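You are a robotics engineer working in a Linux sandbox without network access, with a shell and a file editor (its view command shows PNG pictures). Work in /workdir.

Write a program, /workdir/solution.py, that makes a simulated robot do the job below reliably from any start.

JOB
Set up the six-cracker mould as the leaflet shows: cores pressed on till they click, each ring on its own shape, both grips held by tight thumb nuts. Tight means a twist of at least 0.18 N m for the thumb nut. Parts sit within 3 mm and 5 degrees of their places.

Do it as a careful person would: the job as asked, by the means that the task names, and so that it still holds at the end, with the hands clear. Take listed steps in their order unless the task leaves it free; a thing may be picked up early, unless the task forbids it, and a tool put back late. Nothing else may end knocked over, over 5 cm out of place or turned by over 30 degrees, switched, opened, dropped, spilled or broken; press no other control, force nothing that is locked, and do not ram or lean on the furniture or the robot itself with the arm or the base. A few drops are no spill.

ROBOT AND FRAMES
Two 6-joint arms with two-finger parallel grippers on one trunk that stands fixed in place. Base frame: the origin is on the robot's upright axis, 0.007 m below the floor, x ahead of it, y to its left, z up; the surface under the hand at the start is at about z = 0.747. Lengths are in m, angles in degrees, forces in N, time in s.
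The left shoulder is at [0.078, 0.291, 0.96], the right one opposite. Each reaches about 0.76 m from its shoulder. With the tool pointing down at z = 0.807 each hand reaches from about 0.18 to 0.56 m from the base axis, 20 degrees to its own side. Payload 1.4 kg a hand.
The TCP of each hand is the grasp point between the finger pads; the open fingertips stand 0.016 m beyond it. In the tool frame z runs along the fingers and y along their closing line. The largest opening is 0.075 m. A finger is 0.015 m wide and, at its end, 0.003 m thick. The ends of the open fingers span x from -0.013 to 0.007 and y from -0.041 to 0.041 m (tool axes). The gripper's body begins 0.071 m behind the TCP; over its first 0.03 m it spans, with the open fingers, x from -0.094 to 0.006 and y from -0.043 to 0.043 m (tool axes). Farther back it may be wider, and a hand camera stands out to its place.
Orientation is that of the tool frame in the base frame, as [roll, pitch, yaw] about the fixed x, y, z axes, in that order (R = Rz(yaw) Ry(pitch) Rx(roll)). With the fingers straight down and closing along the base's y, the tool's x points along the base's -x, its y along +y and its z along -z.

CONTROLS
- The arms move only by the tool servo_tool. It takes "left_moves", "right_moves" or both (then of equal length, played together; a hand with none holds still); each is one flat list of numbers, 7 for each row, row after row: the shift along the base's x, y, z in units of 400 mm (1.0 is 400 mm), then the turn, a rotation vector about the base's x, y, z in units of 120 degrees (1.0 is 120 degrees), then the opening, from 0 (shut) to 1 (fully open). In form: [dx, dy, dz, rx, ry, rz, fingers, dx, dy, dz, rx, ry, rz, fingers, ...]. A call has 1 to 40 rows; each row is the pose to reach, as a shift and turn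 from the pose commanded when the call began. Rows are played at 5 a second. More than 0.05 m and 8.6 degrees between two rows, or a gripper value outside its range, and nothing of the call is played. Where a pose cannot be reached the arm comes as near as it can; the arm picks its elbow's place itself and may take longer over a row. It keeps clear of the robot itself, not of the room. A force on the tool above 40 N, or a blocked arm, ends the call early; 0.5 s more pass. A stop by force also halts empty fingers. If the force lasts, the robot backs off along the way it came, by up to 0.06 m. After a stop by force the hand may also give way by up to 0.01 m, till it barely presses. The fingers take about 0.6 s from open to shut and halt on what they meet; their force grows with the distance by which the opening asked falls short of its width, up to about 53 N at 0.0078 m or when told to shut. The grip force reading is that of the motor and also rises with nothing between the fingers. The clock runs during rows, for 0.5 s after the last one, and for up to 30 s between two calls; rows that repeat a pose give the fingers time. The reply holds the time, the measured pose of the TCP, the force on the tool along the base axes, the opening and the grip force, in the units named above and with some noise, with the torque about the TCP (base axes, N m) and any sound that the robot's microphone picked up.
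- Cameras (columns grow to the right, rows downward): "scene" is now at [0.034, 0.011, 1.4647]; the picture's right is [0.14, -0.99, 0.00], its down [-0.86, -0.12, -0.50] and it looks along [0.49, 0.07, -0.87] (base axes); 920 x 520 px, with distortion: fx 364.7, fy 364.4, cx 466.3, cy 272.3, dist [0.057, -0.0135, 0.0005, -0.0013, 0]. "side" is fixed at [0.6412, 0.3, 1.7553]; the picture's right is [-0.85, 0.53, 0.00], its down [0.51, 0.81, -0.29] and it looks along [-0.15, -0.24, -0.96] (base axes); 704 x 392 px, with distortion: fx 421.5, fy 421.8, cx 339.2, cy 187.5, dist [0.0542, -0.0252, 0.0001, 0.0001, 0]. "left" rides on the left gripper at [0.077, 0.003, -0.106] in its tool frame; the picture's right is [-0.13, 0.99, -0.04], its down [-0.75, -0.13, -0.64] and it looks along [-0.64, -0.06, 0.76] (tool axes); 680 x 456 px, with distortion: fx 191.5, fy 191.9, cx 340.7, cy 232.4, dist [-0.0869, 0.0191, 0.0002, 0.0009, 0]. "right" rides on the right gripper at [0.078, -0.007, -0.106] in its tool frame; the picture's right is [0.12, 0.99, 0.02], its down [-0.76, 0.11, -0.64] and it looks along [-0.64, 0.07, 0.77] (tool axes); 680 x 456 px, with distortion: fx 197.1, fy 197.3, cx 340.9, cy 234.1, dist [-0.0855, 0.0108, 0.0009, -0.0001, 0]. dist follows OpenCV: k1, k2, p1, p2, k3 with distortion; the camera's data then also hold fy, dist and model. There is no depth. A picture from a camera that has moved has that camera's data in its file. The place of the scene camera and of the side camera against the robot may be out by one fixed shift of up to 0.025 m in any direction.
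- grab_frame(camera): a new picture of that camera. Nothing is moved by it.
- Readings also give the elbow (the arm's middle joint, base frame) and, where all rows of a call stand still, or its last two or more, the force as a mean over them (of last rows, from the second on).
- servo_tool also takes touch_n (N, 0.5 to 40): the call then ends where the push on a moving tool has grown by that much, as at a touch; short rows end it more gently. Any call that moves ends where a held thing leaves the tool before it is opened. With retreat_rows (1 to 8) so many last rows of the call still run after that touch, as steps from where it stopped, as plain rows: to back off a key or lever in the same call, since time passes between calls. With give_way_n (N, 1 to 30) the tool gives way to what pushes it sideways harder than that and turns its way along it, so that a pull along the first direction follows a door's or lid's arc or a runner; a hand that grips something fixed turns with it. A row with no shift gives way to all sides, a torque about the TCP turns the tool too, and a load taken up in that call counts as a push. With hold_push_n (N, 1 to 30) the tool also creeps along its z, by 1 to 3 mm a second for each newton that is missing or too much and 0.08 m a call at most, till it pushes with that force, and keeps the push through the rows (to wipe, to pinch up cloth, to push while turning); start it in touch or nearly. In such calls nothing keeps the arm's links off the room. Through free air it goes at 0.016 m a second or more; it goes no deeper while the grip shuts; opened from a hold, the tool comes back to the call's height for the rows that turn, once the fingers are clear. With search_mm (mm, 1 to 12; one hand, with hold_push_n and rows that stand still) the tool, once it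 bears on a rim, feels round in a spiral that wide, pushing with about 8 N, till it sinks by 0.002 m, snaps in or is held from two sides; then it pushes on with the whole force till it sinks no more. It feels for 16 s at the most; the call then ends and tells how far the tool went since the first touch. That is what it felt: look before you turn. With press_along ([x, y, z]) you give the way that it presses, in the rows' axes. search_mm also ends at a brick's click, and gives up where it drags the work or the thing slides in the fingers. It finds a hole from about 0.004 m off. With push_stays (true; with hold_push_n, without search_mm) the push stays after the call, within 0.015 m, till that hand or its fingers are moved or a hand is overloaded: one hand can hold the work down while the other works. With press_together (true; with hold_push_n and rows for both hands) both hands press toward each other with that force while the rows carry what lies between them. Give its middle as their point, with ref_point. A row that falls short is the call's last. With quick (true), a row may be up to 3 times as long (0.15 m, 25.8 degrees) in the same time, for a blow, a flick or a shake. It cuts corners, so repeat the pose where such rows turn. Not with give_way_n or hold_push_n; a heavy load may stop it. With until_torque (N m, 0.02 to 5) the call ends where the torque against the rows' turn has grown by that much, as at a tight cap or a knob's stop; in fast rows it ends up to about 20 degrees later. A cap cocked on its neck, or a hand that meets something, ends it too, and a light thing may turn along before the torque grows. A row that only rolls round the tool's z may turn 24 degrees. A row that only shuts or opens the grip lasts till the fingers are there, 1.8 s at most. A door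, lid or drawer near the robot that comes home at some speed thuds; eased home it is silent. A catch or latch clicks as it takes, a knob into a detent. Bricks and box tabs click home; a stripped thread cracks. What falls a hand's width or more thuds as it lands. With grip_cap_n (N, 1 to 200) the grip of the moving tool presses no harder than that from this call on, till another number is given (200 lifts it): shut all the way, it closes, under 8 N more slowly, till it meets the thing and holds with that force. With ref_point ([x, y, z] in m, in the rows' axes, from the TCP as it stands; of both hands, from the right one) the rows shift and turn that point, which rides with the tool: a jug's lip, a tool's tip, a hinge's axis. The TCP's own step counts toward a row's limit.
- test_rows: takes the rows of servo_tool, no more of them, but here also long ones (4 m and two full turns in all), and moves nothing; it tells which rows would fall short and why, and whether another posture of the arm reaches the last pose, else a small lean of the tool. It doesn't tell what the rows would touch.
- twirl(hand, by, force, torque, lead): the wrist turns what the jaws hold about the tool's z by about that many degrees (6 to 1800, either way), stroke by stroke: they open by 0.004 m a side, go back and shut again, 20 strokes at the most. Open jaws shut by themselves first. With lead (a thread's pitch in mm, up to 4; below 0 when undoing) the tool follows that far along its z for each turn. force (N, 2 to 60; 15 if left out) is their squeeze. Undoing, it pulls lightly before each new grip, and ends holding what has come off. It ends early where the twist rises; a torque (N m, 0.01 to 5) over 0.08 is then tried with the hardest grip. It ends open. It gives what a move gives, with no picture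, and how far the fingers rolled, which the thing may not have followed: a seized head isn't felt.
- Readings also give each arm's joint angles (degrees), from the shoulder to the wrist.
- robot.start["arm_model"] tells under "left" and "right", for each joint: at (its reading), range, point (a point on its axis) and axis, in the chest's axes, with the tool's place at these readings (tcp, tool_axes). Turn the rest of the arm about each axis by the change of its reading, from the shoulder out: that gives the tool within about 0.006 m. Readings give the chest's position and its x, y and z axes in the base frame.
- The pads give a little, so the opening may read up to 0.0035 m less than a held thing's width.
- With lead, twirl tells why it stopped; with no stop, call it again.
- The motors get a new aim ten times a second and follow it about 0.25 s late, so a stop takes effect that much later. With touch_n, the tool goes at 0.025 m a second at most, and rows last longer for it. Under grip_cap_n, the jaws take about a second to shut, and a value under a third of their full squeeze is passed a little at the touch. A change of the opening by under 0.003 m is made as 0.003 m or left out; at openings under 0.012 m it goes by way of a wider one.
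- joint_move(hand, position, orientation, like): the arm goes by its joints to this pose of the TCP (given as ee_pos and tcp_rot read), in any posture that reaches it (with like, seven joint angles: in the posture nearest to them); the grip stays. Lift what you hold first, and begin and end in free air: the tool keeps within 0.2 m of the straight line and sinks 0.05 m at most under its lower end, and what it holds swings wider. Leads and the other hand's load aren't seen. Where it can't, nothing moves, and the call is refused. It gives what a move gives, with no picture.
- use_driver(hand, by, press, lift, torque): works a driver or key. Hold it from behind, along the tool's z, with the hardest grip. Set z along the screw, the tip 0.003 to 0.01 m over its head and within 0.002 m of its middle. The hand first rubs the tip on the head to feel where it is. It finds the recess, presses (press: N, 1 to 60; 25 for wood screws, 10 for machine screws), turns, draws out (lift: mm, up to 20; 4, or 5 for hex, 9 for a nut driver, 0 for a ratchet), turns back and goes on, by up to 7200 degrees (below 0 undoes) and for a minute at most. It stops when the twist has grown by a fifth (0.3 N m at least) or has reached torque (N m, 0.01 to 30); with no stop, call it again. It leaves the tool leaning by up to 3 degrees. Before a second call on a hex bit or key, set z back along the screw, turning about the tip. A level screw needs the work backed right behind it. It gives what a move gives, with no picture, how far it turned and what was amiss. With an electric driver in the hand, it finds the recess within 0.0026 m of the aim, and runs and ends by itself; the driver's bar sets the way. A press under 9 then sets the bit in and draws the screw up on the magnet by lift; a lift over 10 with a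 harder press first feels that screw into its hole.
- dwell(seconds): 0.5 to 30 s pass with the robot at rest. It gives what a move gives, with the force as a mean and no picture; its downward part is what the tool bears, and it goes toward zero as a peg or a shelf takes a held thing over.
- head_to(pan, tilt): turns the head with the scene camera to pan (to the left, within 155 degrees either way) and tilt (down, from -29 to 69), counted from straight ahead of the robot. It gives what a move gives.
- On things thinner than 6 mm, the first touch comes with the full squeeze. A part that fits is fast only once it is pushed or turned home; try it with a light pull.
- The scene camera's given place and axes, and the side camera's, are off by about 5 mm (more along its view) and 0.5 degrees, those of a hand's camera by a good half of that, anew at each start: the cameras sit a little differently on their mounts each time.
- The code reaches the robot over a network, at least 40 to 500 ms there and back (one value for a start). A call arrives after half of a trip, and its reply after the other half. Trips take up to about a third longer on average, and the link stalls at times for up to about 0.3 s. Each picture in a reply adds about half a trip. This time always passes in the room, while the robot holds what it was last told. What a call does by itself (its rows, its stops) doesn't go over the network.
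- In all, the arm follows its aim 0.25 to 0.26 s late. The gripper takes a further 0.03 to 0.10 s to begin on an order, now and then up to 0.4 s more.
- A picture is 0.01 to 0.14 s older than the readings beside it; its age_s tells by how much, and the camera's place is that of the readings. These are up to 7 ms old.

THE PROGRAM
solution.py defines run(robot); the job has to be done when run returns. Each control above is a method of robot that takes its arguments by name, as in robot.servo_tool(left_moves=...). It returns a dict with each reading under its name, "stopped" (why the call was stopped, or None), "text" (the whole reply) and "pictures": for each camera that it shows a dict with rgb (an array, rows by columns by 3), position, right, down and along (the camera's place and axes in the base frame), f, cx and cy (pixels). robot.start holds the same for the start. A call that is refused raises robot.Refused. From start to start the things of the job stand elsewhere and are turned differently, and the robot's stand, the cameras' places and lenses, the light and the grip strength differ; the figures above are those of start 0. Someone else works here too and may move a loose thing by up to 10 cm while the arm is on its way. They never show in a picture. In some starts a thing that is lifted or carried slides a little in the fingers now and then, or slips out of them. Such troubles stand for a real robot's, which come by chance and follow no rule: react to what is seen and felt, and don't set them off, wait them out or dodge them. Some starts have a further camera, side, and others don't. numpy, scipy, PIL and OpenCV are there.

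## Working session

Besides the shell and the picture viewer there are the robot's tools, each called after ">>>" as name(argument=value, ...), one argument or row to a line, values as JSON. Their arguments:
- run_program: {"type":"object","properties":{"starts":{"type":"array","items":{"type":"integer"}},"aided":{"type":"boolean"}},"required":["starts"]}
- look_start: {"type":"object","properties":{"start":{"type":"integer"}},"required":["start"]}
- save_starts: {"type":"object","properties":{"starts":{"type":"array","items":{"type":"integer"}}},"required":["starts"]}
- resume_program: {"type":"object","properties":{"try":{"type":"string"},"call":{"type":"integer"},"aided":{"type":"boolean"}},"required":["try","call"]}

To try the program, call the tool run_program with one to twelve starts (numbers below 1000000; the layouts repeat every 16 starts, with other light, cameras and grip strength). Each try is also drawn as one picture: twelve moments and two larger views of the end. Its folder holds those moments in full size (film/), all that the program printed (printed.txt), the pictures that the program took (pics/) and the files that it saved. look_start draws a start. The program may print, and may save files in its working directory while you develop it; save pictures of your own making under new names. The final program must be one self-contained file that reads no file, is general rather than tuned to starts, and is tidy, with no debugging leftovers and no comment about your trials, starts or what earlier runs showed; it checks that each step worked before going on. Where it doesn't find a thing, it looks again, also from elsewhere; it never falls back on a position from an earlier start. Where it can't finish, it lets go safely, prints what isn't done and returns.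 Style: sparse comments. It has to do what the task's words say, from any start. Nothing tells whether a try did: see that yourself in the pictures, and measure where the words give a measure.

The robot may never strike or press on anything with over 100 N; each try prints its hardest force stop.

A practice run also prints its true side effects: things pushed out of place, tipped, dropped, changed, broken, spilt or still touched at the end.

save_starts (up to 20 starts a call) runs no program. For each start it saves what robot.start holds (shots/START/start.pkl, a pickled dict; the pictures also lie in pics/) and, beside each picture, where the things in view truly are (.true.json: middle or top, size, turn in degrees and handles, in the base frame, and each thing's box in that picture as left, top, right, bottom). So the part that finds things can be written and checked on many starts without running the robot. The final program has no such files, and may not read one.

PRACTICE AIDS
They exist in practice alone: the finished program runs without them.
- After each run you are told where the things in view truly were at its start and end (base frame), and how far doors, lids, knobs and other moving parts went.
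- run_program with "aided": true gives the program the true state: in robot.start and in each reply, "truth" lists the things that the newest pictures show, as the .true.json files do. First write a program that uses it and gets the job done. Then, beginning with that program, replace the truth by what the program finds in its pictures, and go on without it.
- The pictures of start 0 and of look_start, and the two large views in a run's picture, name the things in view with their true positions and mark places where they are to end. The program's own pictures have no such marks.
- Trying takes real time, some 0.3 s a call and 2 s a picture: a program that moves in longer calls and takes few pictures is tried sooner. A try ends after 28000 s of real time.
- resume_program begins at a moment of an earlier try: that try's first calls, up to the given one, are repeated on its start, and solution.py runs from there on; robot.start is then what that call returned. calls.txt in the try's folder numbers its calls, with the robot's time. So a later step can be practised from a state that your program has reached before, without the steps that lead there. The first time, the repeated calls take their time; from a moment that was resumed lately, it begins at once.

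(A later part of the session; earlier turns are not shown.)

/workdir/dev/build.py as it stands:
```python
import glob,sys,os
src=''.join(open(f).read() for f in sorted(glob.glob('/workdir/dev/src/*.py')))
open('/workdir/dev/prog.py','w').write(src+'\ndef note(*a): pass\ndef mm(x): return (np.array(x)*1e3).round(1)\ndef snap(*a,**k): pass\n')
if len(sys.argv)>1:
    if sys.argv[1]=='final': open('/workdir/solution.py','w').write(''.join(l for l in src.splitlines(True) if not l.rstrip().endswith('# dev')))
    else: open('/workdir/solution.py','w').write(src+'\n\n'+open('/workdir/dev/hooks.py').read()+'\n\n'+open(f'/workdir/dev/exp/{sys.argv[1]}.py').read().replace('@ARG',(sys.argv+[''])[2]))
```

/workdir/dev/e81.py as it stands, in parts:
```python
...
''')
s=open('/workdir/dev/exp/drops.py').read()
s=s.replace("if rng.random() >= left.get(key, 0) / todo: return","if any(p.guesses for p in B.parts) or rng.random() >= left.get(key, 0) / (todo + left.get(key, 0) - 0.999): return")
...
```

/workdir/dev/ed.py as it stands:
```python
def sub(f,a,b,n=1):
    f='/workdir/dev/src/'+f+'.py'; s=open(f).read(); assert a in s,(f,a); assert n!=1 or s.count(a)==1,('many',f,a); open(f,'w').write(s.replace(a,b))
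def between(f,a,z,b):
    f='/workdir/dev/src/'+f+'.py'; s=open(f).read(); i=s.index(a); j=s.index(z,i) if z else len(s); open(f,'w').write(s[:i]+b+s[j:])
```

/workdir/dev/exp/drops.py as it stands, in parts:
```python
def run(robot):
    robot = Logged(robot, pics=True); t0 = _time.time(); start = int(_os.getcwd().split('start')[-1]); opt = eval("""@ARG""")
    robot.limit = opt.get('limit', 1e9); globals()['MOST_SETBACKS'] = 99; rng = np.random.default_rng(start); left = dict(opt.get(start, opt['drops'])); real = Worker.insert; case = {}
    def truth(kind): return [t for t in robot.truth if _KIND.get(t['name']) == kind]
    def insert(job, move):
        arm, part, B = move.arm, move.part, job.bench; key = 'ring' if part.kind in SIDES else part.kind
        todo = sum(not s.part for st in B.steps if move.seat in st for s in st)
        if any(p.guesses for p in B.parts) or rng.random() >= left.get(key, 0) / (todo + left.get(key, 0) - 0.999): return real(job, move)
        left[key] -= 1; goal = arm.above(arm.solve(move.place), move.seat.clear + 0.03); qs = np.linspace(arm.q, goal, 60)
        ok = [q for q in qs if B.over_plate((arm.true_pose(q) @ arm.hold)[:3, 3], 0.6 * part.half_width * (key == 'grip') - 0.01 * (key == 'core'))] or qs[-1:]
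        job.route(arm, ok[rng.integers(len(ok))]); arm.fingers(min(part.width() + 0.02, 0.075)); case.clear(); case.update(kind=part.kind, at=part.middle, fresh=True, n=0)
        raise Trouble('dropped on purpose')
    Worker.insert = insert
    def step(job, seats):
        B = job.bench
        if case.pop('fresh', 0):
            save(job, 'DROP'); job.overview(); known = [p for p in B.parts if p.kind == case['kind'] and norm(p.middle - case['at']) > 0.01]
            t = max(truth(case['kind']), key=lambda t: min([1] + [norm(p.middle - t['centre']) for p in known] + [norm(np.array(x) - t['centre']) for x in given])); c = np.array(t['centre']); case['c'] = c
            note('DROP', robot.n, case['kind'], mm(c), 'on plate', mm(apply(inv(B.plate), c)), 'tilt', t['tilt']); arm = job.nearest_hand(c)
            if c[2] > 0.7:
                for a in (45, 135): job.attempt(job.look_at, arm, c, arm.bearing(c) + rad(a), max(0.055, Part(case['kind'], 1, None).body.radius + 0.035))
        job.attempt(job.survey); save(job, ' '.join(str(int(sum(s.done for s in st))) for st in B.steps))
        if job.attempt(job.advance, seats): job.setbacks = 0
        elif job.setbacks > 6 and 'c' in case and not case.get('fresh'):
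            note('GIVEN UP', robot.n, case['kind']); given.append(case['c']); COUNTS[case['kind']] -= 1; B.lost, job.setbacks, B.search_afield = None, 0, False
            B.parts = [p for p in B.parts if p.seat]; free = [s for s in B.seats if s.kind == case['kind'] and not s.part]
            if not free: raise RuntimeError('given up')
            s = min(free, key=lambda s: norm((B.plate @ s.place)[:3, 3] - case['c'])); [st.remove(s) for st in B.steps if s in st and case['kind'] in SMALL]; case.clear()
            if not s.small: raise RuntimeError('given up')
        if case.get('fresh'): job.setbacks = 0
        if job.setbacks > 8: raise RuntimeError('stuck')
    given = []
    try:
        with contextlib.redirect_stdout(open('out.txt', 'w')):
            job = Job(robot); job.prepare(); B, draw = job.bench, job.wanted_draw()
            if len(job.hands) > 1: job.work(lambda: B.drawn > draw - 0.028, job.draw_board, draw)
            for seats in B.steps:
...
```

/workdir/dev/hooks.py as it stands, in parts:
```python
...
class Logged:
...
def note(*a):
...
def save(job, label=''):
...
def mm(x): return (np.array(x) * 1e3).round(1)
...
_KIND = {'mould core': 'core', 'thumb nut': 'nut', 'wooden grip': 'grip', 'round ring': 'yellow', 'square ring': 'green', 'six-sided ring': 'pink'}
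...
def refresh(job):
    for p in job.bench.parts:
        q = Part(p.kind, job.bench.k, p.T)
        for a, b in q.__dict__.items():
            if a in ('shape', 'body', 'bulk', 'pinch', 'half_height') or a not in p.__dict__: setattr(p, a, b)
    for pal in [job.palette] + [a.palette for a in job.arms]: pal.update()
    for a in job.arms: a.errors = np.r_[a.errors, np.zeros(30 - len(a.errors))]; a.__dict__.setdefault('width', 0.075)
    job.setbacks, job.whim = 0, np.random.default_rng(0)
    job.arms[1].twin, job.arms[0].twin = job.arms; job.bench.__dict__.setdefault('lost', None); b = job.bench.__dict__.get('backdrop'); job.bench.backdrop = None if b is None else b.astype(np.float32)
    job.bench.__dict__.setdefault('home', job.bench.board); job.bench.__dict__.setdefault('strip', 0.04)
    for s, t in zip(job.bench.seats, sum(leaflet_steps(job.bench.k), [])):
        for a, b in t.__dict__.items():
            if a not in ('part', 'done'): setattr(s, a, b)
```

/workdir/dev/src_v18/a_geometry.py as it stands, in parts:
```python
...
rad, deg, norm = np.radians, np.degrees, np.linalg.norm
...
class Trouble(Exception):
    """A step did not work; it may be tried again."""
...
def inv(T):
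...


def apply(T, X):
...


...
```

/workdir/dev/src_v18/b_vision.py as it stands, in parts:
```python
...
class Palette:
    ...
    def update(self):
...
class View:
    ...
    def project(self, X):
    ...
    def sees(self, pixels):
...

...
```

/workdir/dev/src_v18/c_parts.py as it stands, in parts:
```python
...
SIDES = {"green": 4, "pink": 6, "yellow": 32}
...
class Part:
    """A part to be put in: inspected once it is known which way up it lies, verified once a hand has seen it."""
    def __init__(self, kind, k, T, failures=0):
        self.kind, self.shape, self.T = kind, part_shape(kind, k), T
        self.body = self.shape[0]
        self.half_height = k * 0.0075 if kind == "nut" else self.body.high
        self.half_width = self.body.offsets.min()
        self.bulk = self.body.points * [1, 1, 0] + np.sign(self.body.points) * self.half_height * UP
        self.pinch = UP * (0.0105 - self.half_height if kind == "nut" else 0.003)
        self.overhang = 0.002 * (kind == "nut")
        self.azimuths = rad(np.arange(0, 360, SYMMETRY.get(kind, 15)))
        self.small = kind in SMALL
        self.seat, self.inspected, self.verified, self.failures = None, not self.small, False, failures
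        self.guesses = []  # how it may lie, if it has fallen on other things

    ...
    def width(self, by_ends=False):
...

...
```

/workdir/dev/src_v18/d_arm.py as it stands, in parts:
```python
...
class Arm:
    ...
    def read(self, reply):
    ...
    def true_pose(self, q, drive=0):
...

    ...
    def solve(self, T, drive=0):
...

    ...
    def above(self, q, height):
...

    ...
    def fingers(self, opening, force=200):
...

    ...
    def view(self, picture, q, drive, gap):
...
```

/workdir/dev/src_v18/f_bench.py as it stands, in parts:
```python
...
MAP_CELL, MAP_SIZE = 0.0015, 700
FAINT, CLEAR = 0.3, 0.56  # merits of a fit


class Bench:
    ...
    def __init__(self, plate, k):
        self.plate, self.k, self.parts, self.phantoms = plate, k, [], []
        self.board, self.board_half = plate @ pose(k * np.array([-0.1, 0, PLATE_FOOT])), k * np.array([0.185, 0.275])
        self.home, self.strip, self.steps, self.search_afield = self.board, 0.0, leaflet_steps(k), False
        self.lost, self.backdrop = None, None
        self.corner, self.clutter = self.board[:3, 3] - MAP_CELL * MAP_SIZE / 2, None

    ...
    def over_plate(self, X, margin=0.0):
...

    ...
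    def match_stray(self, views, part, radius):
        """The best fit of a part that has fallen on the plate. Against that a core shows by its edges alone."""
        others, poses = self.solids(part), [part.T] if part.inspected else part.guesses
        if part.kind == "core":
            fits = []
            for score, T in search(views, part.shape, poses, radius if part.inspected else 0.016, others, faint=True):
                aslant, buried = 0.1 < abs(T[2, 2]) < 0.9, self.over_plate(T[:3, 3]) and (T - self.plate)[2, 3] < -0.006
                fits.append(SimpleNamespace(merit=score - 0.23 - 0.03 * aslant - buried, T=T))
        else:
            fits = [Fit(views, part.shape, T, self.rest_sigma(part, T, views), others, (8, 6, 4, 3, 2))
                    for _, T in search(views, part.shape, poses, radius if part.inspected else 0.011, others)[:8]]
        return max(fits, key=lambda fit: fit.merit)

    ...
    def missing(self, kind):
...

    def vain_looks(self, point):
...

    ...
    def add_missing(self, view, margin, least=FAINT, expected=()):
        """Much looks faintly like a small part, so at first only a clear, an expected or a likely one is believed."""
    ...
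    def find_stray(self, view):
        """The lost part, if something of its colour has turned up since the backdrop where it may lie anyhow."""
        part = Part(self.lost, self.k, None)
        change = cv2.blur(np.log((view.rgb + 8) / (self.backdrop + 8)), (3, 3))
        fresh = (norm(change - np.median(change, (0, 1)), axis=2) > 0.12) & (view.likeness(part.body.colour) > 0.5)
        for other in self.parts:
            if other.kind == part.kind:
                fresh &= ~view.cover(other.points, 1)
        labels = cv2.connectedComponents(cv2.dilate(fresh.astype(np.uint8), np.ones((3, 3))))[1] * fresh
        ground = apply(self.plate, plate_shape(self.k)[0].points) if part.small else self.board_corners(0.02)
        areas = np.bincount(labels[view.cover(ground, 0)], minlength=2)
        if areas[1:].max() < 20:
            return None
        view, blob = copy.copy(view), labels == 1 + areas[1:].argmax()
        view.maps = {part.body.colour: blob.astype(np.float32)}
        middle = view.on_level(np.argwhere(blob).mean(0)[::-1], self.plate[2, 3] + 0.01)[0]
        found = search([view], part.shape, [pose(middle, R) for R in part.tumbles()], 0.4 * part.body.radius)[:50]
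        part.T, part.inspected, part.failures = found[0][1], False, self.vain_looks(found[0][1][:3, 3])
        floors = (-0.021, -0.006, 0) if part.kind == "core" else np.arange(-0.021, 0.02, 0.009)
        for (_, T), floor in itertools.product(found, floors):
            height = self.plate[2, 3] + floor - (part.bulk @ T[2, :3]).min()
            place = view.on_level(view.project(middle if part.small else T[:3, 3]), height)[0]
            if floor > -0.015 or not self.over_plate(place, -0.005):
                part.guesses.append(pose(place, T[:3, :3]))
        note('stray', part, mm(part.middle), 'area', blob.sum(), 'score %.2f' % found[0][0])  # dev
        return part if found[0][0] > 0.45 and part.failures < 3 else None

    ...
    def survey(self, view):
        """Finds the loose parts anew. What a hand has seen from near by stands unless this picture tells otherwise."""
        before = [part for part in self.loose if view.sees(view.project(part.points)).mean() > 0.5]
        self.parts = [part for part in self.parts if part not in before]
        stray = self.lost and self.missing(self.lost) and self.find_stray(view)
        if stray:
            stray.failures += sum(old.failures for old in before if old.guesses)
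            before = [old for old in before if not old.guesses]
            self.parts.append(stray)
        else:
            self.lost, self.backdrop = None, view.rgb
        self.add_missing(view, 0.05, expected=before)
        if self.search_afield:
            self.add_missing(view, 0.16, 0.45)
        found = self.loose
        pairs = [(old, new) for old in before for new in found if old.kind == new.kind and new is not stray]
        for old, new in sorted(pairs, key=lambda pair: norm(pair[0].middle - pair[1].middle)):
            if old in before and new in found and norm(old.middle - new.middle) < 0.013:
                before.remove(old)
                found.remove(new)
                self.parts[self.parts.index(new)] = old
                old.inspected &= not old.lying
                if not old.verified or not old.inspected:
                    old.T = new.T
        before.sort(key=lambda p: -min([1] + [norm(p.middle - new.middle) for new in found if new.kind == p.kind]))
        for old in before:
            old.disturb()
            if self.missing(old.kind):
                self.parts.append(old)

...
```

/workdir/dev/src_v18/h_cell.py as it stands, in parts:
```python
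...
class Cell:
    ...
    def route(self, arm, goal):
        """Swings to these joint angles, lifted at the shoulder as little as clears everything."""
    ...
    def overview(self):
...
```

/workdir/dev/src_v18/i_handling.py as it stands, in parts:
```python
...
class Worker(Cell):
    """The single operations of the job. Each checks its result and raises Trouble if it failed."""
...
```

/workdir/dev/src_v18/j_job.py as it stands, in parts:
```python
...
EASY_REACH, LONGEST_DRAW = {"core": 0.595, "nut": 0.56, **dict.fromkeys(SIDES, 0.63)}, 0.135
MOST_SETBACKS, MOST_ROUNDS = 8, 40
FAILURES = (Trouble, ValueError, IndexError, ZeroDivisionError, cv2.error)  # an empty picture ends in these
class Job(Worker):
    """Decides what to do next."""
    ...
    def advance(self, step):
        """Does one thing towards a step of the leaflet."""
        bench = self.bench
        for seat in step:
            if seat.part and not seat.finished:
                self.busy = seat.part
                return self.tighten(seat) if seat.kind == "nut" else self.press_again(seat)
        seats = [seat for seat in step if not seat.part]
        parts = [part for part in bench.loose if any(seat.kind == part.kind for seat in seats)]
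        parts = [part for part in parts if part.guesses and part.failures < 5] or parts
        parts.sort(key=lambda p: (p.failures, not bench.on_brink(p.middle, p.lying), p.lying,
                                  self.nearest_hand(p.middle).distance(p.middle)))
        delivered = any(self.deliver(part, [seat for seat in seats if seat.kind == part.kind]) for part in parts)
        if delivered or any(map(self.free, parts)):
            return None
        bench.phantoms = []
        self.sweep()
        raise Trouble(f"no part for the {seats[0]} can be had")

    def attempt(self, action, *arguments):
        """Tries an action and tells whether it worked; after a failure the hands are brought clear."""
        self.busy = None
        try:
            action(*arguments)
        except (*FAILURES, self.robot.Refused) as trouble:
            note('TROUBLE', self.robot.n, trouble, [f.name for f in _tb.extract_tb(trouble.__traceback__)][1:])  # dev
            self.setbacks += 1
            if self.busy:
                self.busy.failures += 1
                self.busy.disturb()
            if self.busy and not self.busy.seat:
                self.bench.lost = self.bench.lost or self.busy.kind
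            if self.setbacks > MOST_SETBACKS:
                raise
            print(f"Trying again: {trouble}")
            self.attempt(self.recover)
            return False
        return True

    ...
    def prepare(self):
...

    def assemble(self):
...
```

```bash
cd /workdir && cat > dev/e85.py <<'EOF'
from ed import *
between('f_bench', '''        before = [part for part in self.loose if view.sees''', '''        self.add_missing(view, 0.05, expected=before)''',
'''        self.parts = [part for part in self.parts if not part.guesses]
        before = [part for part in self.loose if view.sees(view.project(part.points)).mean() > 0.5]
        self.parts = [part for part in self.parts if part not in before]
        stray = self.lost and self.searches < MOST_SEARCHES and self.missing(self.lost) and self.find_stray(view)
        if stray:
            self.parts.append(stray)
            self.searches += 1
        else:
            self.lost, self.searches, self.backdrop = None, 0, view.rgb
''')
sub('f_bench', "        self.lost, self.backdrop = None, None\n", "        self.lost, self.searches, self.backdrop = None, 0, None\n")
sub('f_bench', "FAINT, CLEAR = 0.3, 0.56  # merits of a fit\n", "FAINT, CLEAR = 0.3, 0.56  # merits of a fit\nMOST_SEARCHES = 7\n")
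sub('f_bench', '''        """The lost part, if something of its colour has turned up since the backdrop where it may lie anyhow."""
        part = Part(self.lost, self.k, None)
''', '''        """The lost part, which may lie anyhow: whatever of its colour has turned up since the backdrop was taken."""
        part = Part(self.lost, self.k, None, self.searches)
''')
sub('f_bench', "        part.T, part.inspected, part.failures = found[0][1], False, self.vain_looks(found[0][1][:3, 3])\n",
               "        part.T, part.inspected = found[0][1], False\n")
sub('f_bench', "0.45 and part.failures < 3 else None", "0.45 else None")
sub('f_bench', '''        """The best fit of a part that has fallen on the plate. Against that a core shows by its edges alone."""
''', '''        """The best fit of a part that has fallen. Against the grey plate a core shows by its edges alone."""
''')
sub('j_job', '''        parts = [part for part in bench.loose if any(seat.kind == part.kind for seat in seats)]
        parts = [part for part in parts if part.guesses and part.failures < 5] or parts
''', '''        fallen = [part for part in bench.loose if part.guesses]
        parts = fallen or [part for part in bench.loose if any(seat.kind == part.kind for seat in seats)]
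''')
sub('j_job', '''            if self.busy and not self.busy.seat:
                self.bench.lost = self.bench.lost or self.busy.kind
''', '''            for part in [arm.held for arm in self.arms] + [self.busy]:
                if part and not part.seat:
                    self.bench.lost = self.bench.lost or part.kind
''')
sub('j_job', "MOST_SETBACKS, MOST_ROUNDS = 8, 40", "MOST_SETBACKS, MOST_ROUNDS = 10, 40")
sub('c_parts', "# how it may lie, if it has fallen on other things", "# how it may lie, if it has fallen")
s=open('/workdir/dev/hooks.py').read()
s=s.replace("job.bench.__dict__.setdefault('lost', None);","job.bench.__dict__.setdefault('lost', None); job.bench.__dict__.setdefault('searches', 0);")
open('/workdir/dev/hooks.py','w').write(s)
open('/workdir/dev/exp/drops.py','w').write('''def run(robot):
    robot = Logged(robot, pics=True); t0 = _time.time(); start = int(_os.getcwd().split('start')[-1]); opt = eval("""@ARG""")
    robot.limit = opt.get('limit', 1e9); rng = np.random.default_rng(start); left = dict(opt.get(start, opt['drops'])); real = Worker.insert; case = {}; survey = Job.survey; Job.skip = 0
    def truth(kind): return [t for t in robot.truth if _KIND.get(t['name']) == kind]
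    def insert(job, move):
        arm, part, B = move.arm, move.part, job.bench; key = 'ring' if part.kind in SIDES else part.kind
        todo = sum(not s.part for st in B.steps if move.seat in st for s in st)
        if rng.random() >= left.get(key, 0) / (todo + left.get(key, 0) - 0.999): return real(job, move)
        left[key] -= 1; goal = arm.above(arm.solve(move.place), move.seat.clear + 0.03); qs = np.linspace(arm.q, goal, 60)
        ok = [q for q in qs if B.over_plate((arm.true_pose(q) @ arm.hold)[:3, 3], -0.01 * (key == 'core'))] or qs[-1:]
        if key == 'grip': ok = ok[len(ok) // 2:]
        job.route(arm, ok[rng.integers(len(ok))]); arm.fingers(min(part.width() + 0.02, 0.075)); case.update(kind=part.kind, at=part.middle, fresh=True); B.searches = 0; job.setbacks = 0
        raise Trouble('dropped on purpose')
    Worker.insert = insert
    def look(job):
        B = job.bench
        if case.pop('fresh', 0):
            save(job, 'DROP'); job.overview(); known = [p for p in B.parts if p.kind == case['kind'] and norm(p.middle - case['at']) > 0.01]
            t = max(truth(case['kind']), key=lambda t: min([1] + [norm(p.middle - t['centre']) for p in known])); c = np.array(t['centre'])
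            note('DROP', robot.n, case['kind'], mm(c), 'on plate', mm(apply(inv(B.plate), c)), 'tilt', t['tilt'])
        survey(job)
    Job.survey = look
    try:
        with contextlib.redirect_stdout(open('out.txt', 'w')):
            job = Job(robot); job.prepare(); job.assemble()
        print([str(s) for s in job.bench.seats if not s.done])
    except Exception: note(_tb.format_exc()); print(_tb.format_exc()[-60:])
    note('END calls', robot.n, 'real %.0f' % (_time.time() - t0))
''')
EOF
python3 dev/e85.py; grep -n "skip" dev/exp/full.py | cut -c1-200; python3 dev/build.py && bash dev/sim.sh "164 165 134 167" "1" >/dev/null 2>&1; cut -c1-60 /tmp/sim.txt; python3 dev/x3.py 55 194:1738 205:294 2>&1 | sed 's/np.float64//; s/  */ /g'; python3 dev/build.py drops "{'limit':8000,'drops':{'core':1,'ring':1,'grip':4,'nut':1}}"
```

```text
15:        job.skip = opt.get(start, 0)
134:1 ok 6s  c5 c3 c7! c3 c4 c4 t15/154 t15/154
164:1 ok 7s  c4 c4 c3 c5 c3 y3 t20/154 t15/154
165:1 ok 7s  c3 c2 c2 slide-125 c6 c2 t15/154 t25/126 slide1
167:1 ok 7s  ce6 c4 c5 slide-55 c2 c2 c3 t15/154 t35/140 sli
55_194 1738 grip head [-5. -3. 16.] hand [ 2. -0. 2.] tilt 91/90 merit 0.92 single ([0.0, 1.0], (0.95)) cost 1.9 ('left', 45, [-0.0, -12.0, -0.0]) t 1 5
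55_205 294 core head [ 3. -2. -4.] hand [-1. 2. 4.] tilt 0/0 merit 0.46 single ([-2.0, -3.0], (0.52)) cost 0.6 ('right', 20, [-0.0, 0.0, 3.0]) t 1 7
```

```bash
cd /workdir && ls && ls dev | head -150 && md5sum solution.py dev/final_v15.py && wc -l dev/src/*.py
```

```text
__pycache__
dev
notes.txt
pics
runs
shots
solution.py
start0
__pycache__
b1.py
b2.py
b3.py
b4.py
b5.py
b6.py
b7.py
body.npz
body2.npz
build.py
c1.pkl
c1.png
c1.py
c2.png
c2.py
c3.png
c3.py
c4.py
c5.py
c6.pkl
c6.py
cal0.pkl
cal0.py
cal1.py
cal2.py
cb.sh
cb_base.txt
col0.py
common.py
crop.py
data.py
dr.sh
ds
e40.py
e41.py
e42.py
e43.py
e50.py
e51.py
e52.py
e53.py
e70.py
e71.py
e72.py
e73.py
e74.py
e75.py
e76.py
e77.py
e78.py
e79.py
e80.py
e81.py
e82.py
e83.py
e84.py
e85.py
e_tmp.py
ed.py
exp
final_v12.py
final_v13.py
final_v15.py
fing0.py
h1.py
hd.py
hd2.py
hooks.py
j1.py
k1.py
k2.py
k3.py
k4.py
k5.py
kin.py
kin0.py
lg.py
lint.py
list.py
m0.png
m1.png
m1.py
m2.py
m3.py
m4.py
m5.py
m6.py
m7.py
m8.py
mont.py
ms.py
n1.py
n1b.py
n2.py
n3.py
nf.py
nt.sh
o1.py
o2.py
o3.py
o4.py
p1.py
p2.py
p3.py
p4.py
p5.py
p6.py
p7.py
prog.py
q1.py
q2.py
q3.py
q4.py
q5.py
q6.py
q7.py
q8.py
r1.py
r10.py
r11.py
r12.py
r13.py
r14.py
r15.py
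r16.py
r2.py
r3.py
r4.py
r5.py
r6.py
r7.py
r8.py
r9.py
rc.py
rob.py
rp.py
rv.py
s0.py
s1.py
s2.py
s3.py
s4.py
s5.py
s6.py
s7.py
sim.sh
sim_base.txt
sn.py
src
fb47997b807780e20f86c5095d0db285  solution.py
d9bcae6cc504866378f04454556fc802  dev/final_v15.py
   166 dev/src/a_geometry.py
   357 dev/src/b_vision.py
   238 dev/src/c_parts.py
   261 dev/src/d_arm.py
    80 dev/src/e_calib.py
   414 dev/src/f_bench.py
   297 dev/src/g_plan.py
   208 dev/src/h_cell.py
   374 dev/src/i_handling.py
   181 dev/src/j_job.py
  2576 total
```

>>> run_program(
  starts=[194,202,203,197,198,199],
  aided=true,
)

```text
start 194: the program ran to its end; ended at 2359 s after 1111 calls; force stops 0; side effects: none; picture: runs/056_start194/film.png
truly, at the start (base frame, m): round ring middle [0.391, 0.653, 0.756], turned 146.0 degrees; six-sided ring middle [0.308, 0.602, 0.756], turned 85.0 degrees; square ring middle [0.206, 0.571, 0.756], turned 160.0 degrees; round ring middle [0.611, 0.198, 0.756], turned -159.0 degrees; six-sided ring middle [0.503, 0.168, 0.756], turned -169.0 degrees; square ring middle [0.69, 0.289, 0.756], turned -59.0 degrees; wooden grip middle [0.324, 0.396, 0.756], turned 127.0 degrees; wooden grip middle [0.412, 0.259, 0.756], turned 133.0 degrees; mould core middle [0.204, 0.385, 0.755], turned -61.0 degrees; mould core middle [0.247, 0.347, 0.755], turned 6.0 degrees; mould core middle [0.306, 0.316, 0.755], turned 67.0 degrees; mould core middle [0.312, 0.291, 0.759], turned -175.0 degrees; mould core middle [0.338, 0.25, 0.755], turned 17.0 degrees; mould core middle [0.369, 0.208, 0.755], turned 121.0 degrees; thumb nut middle [0.167, 0.471, 0.753], turned 28.0 degrees; thumb nut middle [0.463, 0.092, 0.753], turned -82.0 degrees
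truly, at the end (base frame, m): round ring middle [0.394, 0.469, 0.773], turned 59.0 degrees; six-sided ring middle [0.444, 0.404, 0.773], turned 68.0 degrees; square ring middle [0.46, 0.521, 0.773], turned -142.0 degrees; round ring middle [0.561, 0.392, 0.773], turned -147.0 degrees; six-sided ring middle [0.511, 0.457, 0.773], turned -112.0 degrees; square ring middle [0.494, 0.34, 0.773], turned -52.0 degrees; wooden grip middle [0.383, 0.551, 0.773], turned -142.0 degrees; wooden grip middle [0.572, 0.309, 0.773], turned -141.0 degrees; mould core middle [0.562, 0.392, 0.783], turned -93.0 degrees; mould core middle [0.394, 0.47, 0.783], turned 124.0 degrees; mould core middle [0.46, 0.521, 0.783], turned -40.0 degrees; mould core middle [0.511, 0.457, 0.783], turned -130.0 degrees; mould core middle [0.495, 0.34, 0.783], turned -130.0 degrees; mould core middle [0.445, 0.405, 0.783], turned -83.0 degrees; thumb nut middle [0.383, 0.552, 0.791], turned 5.0 degrees; thumb nut middle [0.573, 0.31, 0.791], turned 41.0 degrees
[]

start 202: the program ran to its end; ended at 1758 s after 915 calls; force stops 0; side effects: none; picture: runs/056_start202/film.png
truly, at the start (base frame, m): round ring middle [0.771, 0.159, 0.762], turned -91.0 degrees; six-sided ring middle [0.624, 0.132, 0.762], turned 30.0 degrees; square ring middle [0.555, 0.154, 0.762], turned -88.0 degrees; round ring middle [0.601, -0.365, 0.762], turned -42.0 degrees; six-sided ring middle [0.48, -0.336, 0.762], turned 117.0 degrees; square ring middle [0.708, -0.341, 0.762], turned 100.0 degrees; wooden grip middle [0.51, 0.021, 0.762], turned -124.0 degrees; wooden grip middle [0.502, -0.17, 0.762], turned -129.0 degrees; mould core middle [0.437, 0.067, 0.761], turned 62.0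 degrees; mould core middle [0.455, -0.003, 0.761], turned -17.0 degrees; mould core middle [0.435, -0.054, 0.761], turned -40.0 degrees; mould core middle [0.449, -0.097, 0.765], turned 160.0 degrees; mould core middle [0.458, -0.123, 0.761], turned -14.0 degrees; mould core middle [0.433, -0.182, 0.761], turned 26.0 degrees; thumb nut middle [0.435, 0.22, 0.76], turned 18.0 degrees; thumb nut middle [0.413, -0.242, 0.76], turned -17.0 degrees
truly, at the end (base frame, m): round ring middle [0.511, 0.002, 0.778], turned -127.0 degrees; six-sided ring middle [0.493, 0.143, 0.779], turned 30.0 degrees; square ring middle [0.588, -0.006, 0.778], turned -96.0 degrees; round ring middle [0.572, -0.155, 0.778], turned -69.0 degrees; six-sided ring middle [0.504, -0.073, 0.778], turned -156.0 degrees; square ring middle [0.496, -0.148, 0.778], turned 84.0 degrees; wooden grip middle [0.406, 0.032, 0.762], turned -124.0 degrees; wooden grip middle [0.399, -0.159, 0.762], turned -129.0 degrees; mould core middle [0.512, 0.002, 0.787], turned -179.0 degrees; mould core middle [0.589, -0.006, 0.787], turned 177.0 degrees; mould core middle [0.496, -0.147, 0.787], turned -170.0 degrees; mould core middle [0.504, -0.072, 0.787], turned -157.0 degrees; mould core middle [0.581, -0.081, 0.787], turned -30.0 degrees; mould core middle [0.573, -0.155, 0.787], turned 99.0 degrees; thumb nut middle [0.379, 0.123, 0.76], turned 25.0 degrees; thumb nut middle [0.31, -0.232, 0.76], turned -17.0 degrees
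h>.Trouble: no part for the far middle pink ring can be had

start 203: the program ran to its end; ended at 2503 s after 1189 calls; force stops 0; side effects: none; picture: runs/056_start203/film.png
truly, at the start (base frame, m): round ring middle [0.67, 0.436, 0.758], turned 39.0 degrees; six-sided ring middle [0.553, 0.4, 0.761], turned 18.0 degrees; square ring middle [0.56, -0.07, 0.761], turned -64.0 degrees; round ring middle [0.462, 0.37, 0.761], turned 54.0 degrees; six-sided ring middle [0.656, -0.127, 0.761], turned 76.0 degrees; square ring middle [0.713, -0.043, 0.761], turned -109.0 degrees; wooden grip middle [0.485, 0.209, 0.761], turned 114.0 degrees; wooden grip middle [0.501, 0.045, 0.761], turned 107.0 degrees; mould core middle [0.412, 0.297, 0.76], turned -37.0 degrees; mould core middle [0.401, 0.176, 0.764], turned 92.0 degrees; mould core middle [0.42, 0.139, 0.764], turned -136.0 degrees; mould core middle [0.44, 0.082, 0.764], turned -105.0 degrees; mould core middle [0.459, 0.043, 0.76], turned -57.0 degrees; mould core middle [0.447, -0.014, 0.764], turned 179.0 degrees; thumb nut middle [0.375, 0.332, 0.759], turned 171.0 degrees; thumb nut middle [0.476, -0.131, 0.759], turned -161.0 degrees
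truly, at the end (base frame, m): round ring middle [0.677, 0.08, 0.777], turned -20.0 degrees; six-sided ring middle [0.585, 0.135, 0.777], turned -17.0 degrees; square ring middle [0.602, 0.063, 0.777], turned -77.0 degrees; round ring middle [0.568, 0.208, 0.777], turned 24.0 degrees; six-sided ring middle [0.66, 0.153, 0.777], turned 103.0 degrees; square ring middle [0.643, 0.225, 0.777], turned -77.0 degrees; wooden grip middle [0.59, 0.28, 0.777], turned -167.0 degrees; wooden grip middle [0.654, 0.007, 0.777], turned 13.0 degrees; mould core middle [0.643, 0.225, 0.786], turned 84.0 degrees; mould core middle [0.585, 0.135, 0.786], turned 63.0 degrees; mould core middle [0.568, 0.207, 0.786], turned -106.0 degrees; mould core middle [0.602, 0.062, 0.786], turned -114.0 degrees; mould core middle [0.66, 0.152, 0.786], turned 148.0 degrees; mould core middle [0.677, 0.079, 0.786], turned -169.0 degrees; thumb nut middle [0.591, 0.279, 0.793], turned -179.0 degrees; thumb nut middle [0.654, 0.007, 0.793], turned 20.0 degrees
[]

start 197: the program ran to its end; ended at 2274 s after 1059 calls; force stops 0; side effects: none; picture: runs/056_start197/film.png
truly, at the start (base frame, m): round ring middle [0.749, 0.284, 0.761], turned 88.0 degrees; six-sided ring middle [0.627, 0.28, 0.761], turned 144.0 degrees; square ring middle [0.534, 0.273, 0.761], turned 117.0 degrees; round ring middle [0.654, -0.209, 0.761], turned 178.0 degrees; six-sided ring middle [0.559, -0.214, 0.761], turned 175.0 degrees; square ring middle [0.758, -0.208, 0.761], turned 137.0 degrees; wooden grip middle [0.537, 0.156, 0.761], turned -121.0 degrees; wooden grip middle [0.537, -0.034, 0.761], turned 89.0 degrees; mould core middle [0.461, 0.25, 0.76], turned 13.0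 degrees; mould core middle [0.447, 0.185, 0.76], turned -25.0 degrees; mould core middle [0.452, 0.1, 0.764], turned 116.0 degrees; mould core middle [0.447, 0.033, 0.764], turned -163.0 degrees; mould core middle [0.458, -0.01, 0.76], turned -20.0 degrees; mould core middle [0.478, -0.064, 0.76], turned -78.0 degrees; thumb nut middle [0.435, 0.29, 0.759], turned 170.0 degrees; thumb nut middle [0.493, -0.108, 0.759], turned -33.0 degrees
truly, at the end (base frame, m): round ring middle [0.522, 0.134, 0.778], turned 58.0 degrees; six-sided ring middle [0.603, 0.056, 0.778], turned 151.0 degrees; square ring middle [0.603, 0.147, 0.782], turned 86.0 degrees; round ring middle [0.603, -0.022, 0.778], turned -159.0 degrees; six-sided ring middle [0.523, 0.056, 0.778], turned -150.0 degrees; square ring middle [0.523, -0.023, 0.778], turned 90.0 degrees; wooden grip middle [0.425, 0.163, 0.761], turned -122.0 degrees; wooden grip middle [0.415, -0.034, 0.761], turned 90.0 degrees; mould core middle [0.604, -0.022, 0.788], turned 100.0 degrees; mould core middle [0.522, 0.134, 0.788], turned -173.0 degrees; mould core middle [0.523, 0.056, 0.788], turned 115.0 degrees; mould core middle [0.603, 0.135, 0.788], turned -122.0 degrees; mould core middle [0.524, -0.023, 0.788], turned 128.0 degrees; mould core middle [0.603, 0.056, 0.788], turned 70.0 degrees; thumb nut middle [0.435, 0.07, 0.759], turned 128.0 degrees; thumb nut middle [0.372, -0.108, 0.759], turned -33.0 degrees
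th>.Trouble: no part for the far left green ring can be had

start 198: the program ran to its end; ended at 1971 s after 1096 calls; force stops 0; side effects: none; picture: runs/056_start198/film.png
truly, at the start (base frame, m): round ring middle [0.696, 0.31, 0.76], turned -23.0 degrees; six-sided ring middle [0.636, -0.218, 0.76], turned -76.0 degrees; square ring middle [0.463, 0.271, 0.76], turned -60.0 degrees; round ring middle [0.583, 0.294, 0.76], turned -171.0 degrees; six-sided ring middle [0.513, -0.242, 0.76], turned -154.0 degrees; square ring middle [0.721, -0.154, 0.76], turned -99.0 degrees; wooden grip middle [0.488, 0.125, 0.76], turned -113.0 degrees; wooden grip middle [0.502, -0.054, 0.76], turned 114.0 degrees; mould core middle [0.381, 0.198, 0.759], turned 108.0 degrees; mould core middle [0.385, 0.132, 0.759], turned 9.0 degrees; mould core middle [0.413, 0.08, 0.763], turned -142.0 degrees; mould core middle [0.428, -0.01, 0.763], turned 91.0 degrees; mould core middle [0.447, -0.06, 0.763], turned -136.0 degrees; mould core middle [0.446, -0.114, 0.763], turned 116.0 degrees; thumb nut middle [0.378, 0.283, 0.758], turned 103.0 degrees; thumb nut middle [0.442, -0.204, 0.758], turned 163.0 degrees
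truly, at the end (base frame, m): round ring middle [0.675, -0.025, 0.776], turned -70.0 degrees; six-sided ring middle [0.67, 0.05, 0.776], turned -85.0 degrees; square ring middle [0.664, 0.125, 0.776], turned -86.0 degrees; round ring middle [0.587, 0.119, 0.776], turned 145.0 degrees; six-sided ring middle [0.593, 0.043, 0.776], turned -86.0 degrees; square ring middle [0.598, -0.031, 0.776], turned -85.0 degrees; wooden grip middle [0.642, -0.094, 0.775], turned -176.0 degrees; wooden grip middle [0.62, 0.188, 0.775], turned -176.0 degrees; mould core middle [0.664, 0.125, 0.785], turned -112.0 degrees; mould core middle [0.587, 0.119, 0.785], turned -155.0 degrees; mould core middle [0.593, 0.044, 0.785], turned 170.0 degrees; mould core middle [0.67, 0.05, 0.785], turned 119.0 degrees; mould core middle [0.676, -0.025, 0.785], turned -152.0 degrees; mould core middle [0.599, -0.031, 0.785], turned 118.0 degrees; thumb nut middle [0.621, 0.188, 0.792], turned 174.0 degrees; thumb nut middle [0.642, -0.094, 0.792], turned 103.0 degrees
[]

start 199: the program ran to its end; ended at 2729 s after 1318 calls; force stops 0; side effects: none; picture: runs/056_start199/film.png
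truly, at the start (base frame, m): round ring middle [0.685, 0.312, 0.755], turned -25.0 degrees; six-sided ring middle [0.583, 0.301, 0.755], turned 72.0 degrees; square ring middle [0.588, -0.198, 0.755], turned -132.0 degrees; round ring middle [0.451, 0.269, 0.755], turned -106.0 degrees; six-sided ring middle [0.492, -0.261, 0.755], turned -145.0 degrees; square ring middle [0.746, -0.21, 0.755], turned 14.0 degrees; wooden grip middle [0.459, 0.099, 0.755], turned 102.0 degrees; wooden grip middle [0.489, -0.046, 0.755], turned 79.0 degrees; mould core middle [0.366, 0.205, 0.754], turned -39.0 degrees; mould core middle [0.425, 0.112, 0.754], turned 34.0 degrees; mould core middle [0.404, 0.038, 0.758], turned -7.0 degrees; mould core middle [0.424, -0.02, 0.758], turned 28.0 degrees; mould core middle [0.421, -0.077, 0.758], turned -166.0 degrees; mould core middle [0.421, -0.11, 0.758], turned -89.0 degrees; thumb nut middle [0.37, 0.286, 0.752], turned 60.0 degrees; thumb nut middle [0.436, -0.198, 0.752], turned 114.0 degrees
truly, at the end (base frame, m): round ring middle [0.721, -0.017, 0.745], turned -146.0 degrees; six-sided ring middle [0.594, 0.037, 0.771], turned 36.0 degrees; square ring middle [0.521, -0.049, 0.771], turned -175.0 degrees; round ring middle [0.506, 0.108, 0.771], turned -127.0 degrees; six-sided ring middle [0.514, 0.029, 0.771], turned -84.0 degrees; square ring middle [0.587, 0.116, 0.771], turned -85.0 degrees; wooden grip middle [0.374, 0.159, 0.755], turned -105.0 degrees; wooden grip middle [0.399, -0.075, 0.755], turned 74.0 degrees; mould core middle [0.587, 0.116, 0.781], turned 158.0 degrees; mould core middle [0.595, 0.037, 0.781], turned -152.0 degrees; mould core middle [0.507, 0.108, 0.781], turned 15.0 degrees; mould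 core middle [0.602, -0.041, 0.781], turned 99.0 degrees; mould core middle [0.522, -0.049, 0.781], turned -170.0 degrees; mould core middle [0.514, 0.029, 0.781], turned -54.0 degrees; thumb nut middle [0.306, 0.282, 0.752], turned 59.0 degrees; thumb nut middle [0.364, -0.203, 0.752], turned 113.0 degrees
 no headway")
<run_path>.Trouble: the work makes no headway
```

```bash
cd /workdir; cat dev/dr.sh; bash dev/dr.sh 56 | cut -c1-220 | head -120; cat dev/exp/drops.py
```

```text
for d in runs/0$1_start*; do echo "== ${d#*start}"; grep -E "^(DROP|GIVEN|TROUBLE|DRAG)" $d/notes.txt | grep -v "on purpose" | sed -e "s/\['.*//; s/\[[^]]*\] on plate//; s/\.[0-9]//g; s/  */ /g; s/TROUBLE/ T/; s/ cost.*//; s/the hand does not get to.*/noget/; s/there is no room to take.*/noroom/; s/a [a-z ]* is not where.*/notseen/; s/the fingers did not close.*/noclose/; s/no part for.*/nopart/" | tr '\n' ' ' | sed 's/DROP/\n/g; s/  */ /g' | cut -c1-260 | grep .; done
== 194
 275 core [-41 -40 1] tilt 90 
 495 yellow [-43 82 3] tilt 0 
 620 grip [ -74 -158. 8] tilt 20 DRAG 626 grip [523 265 757. ] DRAG 639 grip [537. 262. 757] DRAG 652 grip [536 254 757. ] DRAG 665 grip [529 242 757. ] 
 689 grip [ -90 -155 4] tilt 16 
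 726 grip [ -39 -224 -13] tilt 180 
 763 grip [ -27 -214 -13] tilt 0 
 945 nut [ -21. -208 -16] tilt 180 
== 197
 341 core [ -61 -124. 1] tilt 90 T 359 noclose 
 518 green [39 93 6] tilt 9 T 859 nopart T 879 nopart T 899 nopart T 919 nopart T 939 nopart T 959 nopart T 979 nopart T 999 nopart T 1019 nopart T 1039 nopart T 1059 nopart 
== 198
 211 core [-99 -96 -14] tilt 90 T 222 noroom 
 451 pink [ 35 -73 5] tilt 8 
 553 grip [ -10 -113 9] tilt 90 
 593 grip [ -1 -214 -13] tilt 180 
 615 grip [ 2 -214 -13] tilt 0 
 637 grip [ -0 -210 -13] tilt 180 
 860 nut [-12 181 -15] tilt 180 T 901 noclose 
== 199
 182 core [-76 29. 3] tilt 90 T 337 notseen 
 499 yellow [206 -42 -21] tilt 0 T 540 notseen T 1157 stopped in row 7 (right hand): the held thing left the tool; the commanded pose is now the measured one T 1174 noclose T 1219 noclose 
== 202
 340 core [-37 31 4] tilt 112 T 571 noroom 
 681 pink [-2 92 18] tilt 90 T 704 notseen T 719 noclose T 755 noclose T 773 noclose T 794 noclose T 815 noclose T 833 noclose T 873 nopart T 894 nopart T 915 nopart 
== 203
 206 core [-95 -46 -14] tilt 90 
 452 green [ -60 -127 2] tilt 0 
 647 grip [ -38 -122 7] tilt 20 T 662 noclose 
 709 grip [ 1 -201 -13] tilt 180 
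 731 grip [ 10 -217. -13] tilt 0 
 753 grip [-101 -144 0] tilt 13 T 781 stopped in row 5 (right hand): the held thing left the tool; the commanded pose is now the measured one 
 971 nut [ -12 -178. -15] tilt 180 T 1012 noclose 
def run(robot):
    robot = Logged(robot, pics=True); t0 = _time.time(); start = int(_os.getcwd().split('start')[-1]); opt = eval("""@ARG""")
    robot.limit = opt.get('limit', 1e9); rng = np.random.default_rng(start); left = dict(opt.get(start, opt['drops'])); real = Worker.insert; case = {}; survey = Job.survey; Job.skip = 0
    def truth(kind): return [t for t in robot.truth if _KIND.get(t['name']) == kind]
    def insert(job, move):
        arm, part, B = move.arm, move.part, job.bench; key = 'ring' if part.kind in SIDES else part.kind
        todo = sum(not s.part for st in B.steps if move.seat in st for s in st)
        if rng.random() >= left.get(key, 0) / (todo + left.get(key, 0) - 0.999): return real(job, move)
        left[key] -= 1; goal = arm.above(arm.solve(move.place), move.seat.clear + 0.03); qs = np.linspace(arm.q, goal, 60)
        ok = [q for q in qs if B.over_plate((arm.true_pose(q) @ arm.hold)[:3, 3], -0.01 * (key == 'core'))] or qs[-1:]
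        if key == 'grip': ok = ok[len(ok) // 2:]
        job.route(arm, ok[rng.integers(len(ok))]); arm.fingers(min(part.width() + 0.02, 0.075)); case.update(kind=part.kind, at=part.middle, fresh=True); B.searches = 0; job.setbacks = 0
        raise Trouble('dropped on purpose')
    Worker.insert = insert
    def look(job):
        B = job.bench
        if case.pop('fresh', 0):
            save(job, 'DROP'); job.overview(); known = [p for p in B.parts if p.kind == case['kind'] and norm(p.middle - case['at']) > 0.01]
            t = max(truth(case['kind']), key=lambda t: min([1] + [norm(p.middle - t['centre']) for p in known])); c = np.array(t['centre'])
            note('DROP', robot.n, case['kind'], mm(c), 'on plate', mm(apply(inv(B.plate), c)), 'tilt', t['tilt'])
        survey(job)
    Job.survey = look
    try:
        with contextlib.redirect_stdout(open('out.txt', 'w')):
            job = Job(robot); job.prepare(); job.assemble()
        print([str(s) for s in job.bench.seats if not s.done])
    except Exception: note(_tb.format_exc()); print(_tb.format_exc()[-60:])
    note('END calls', robot.n, 'real %.0f' % (_time.time() - t0))
```

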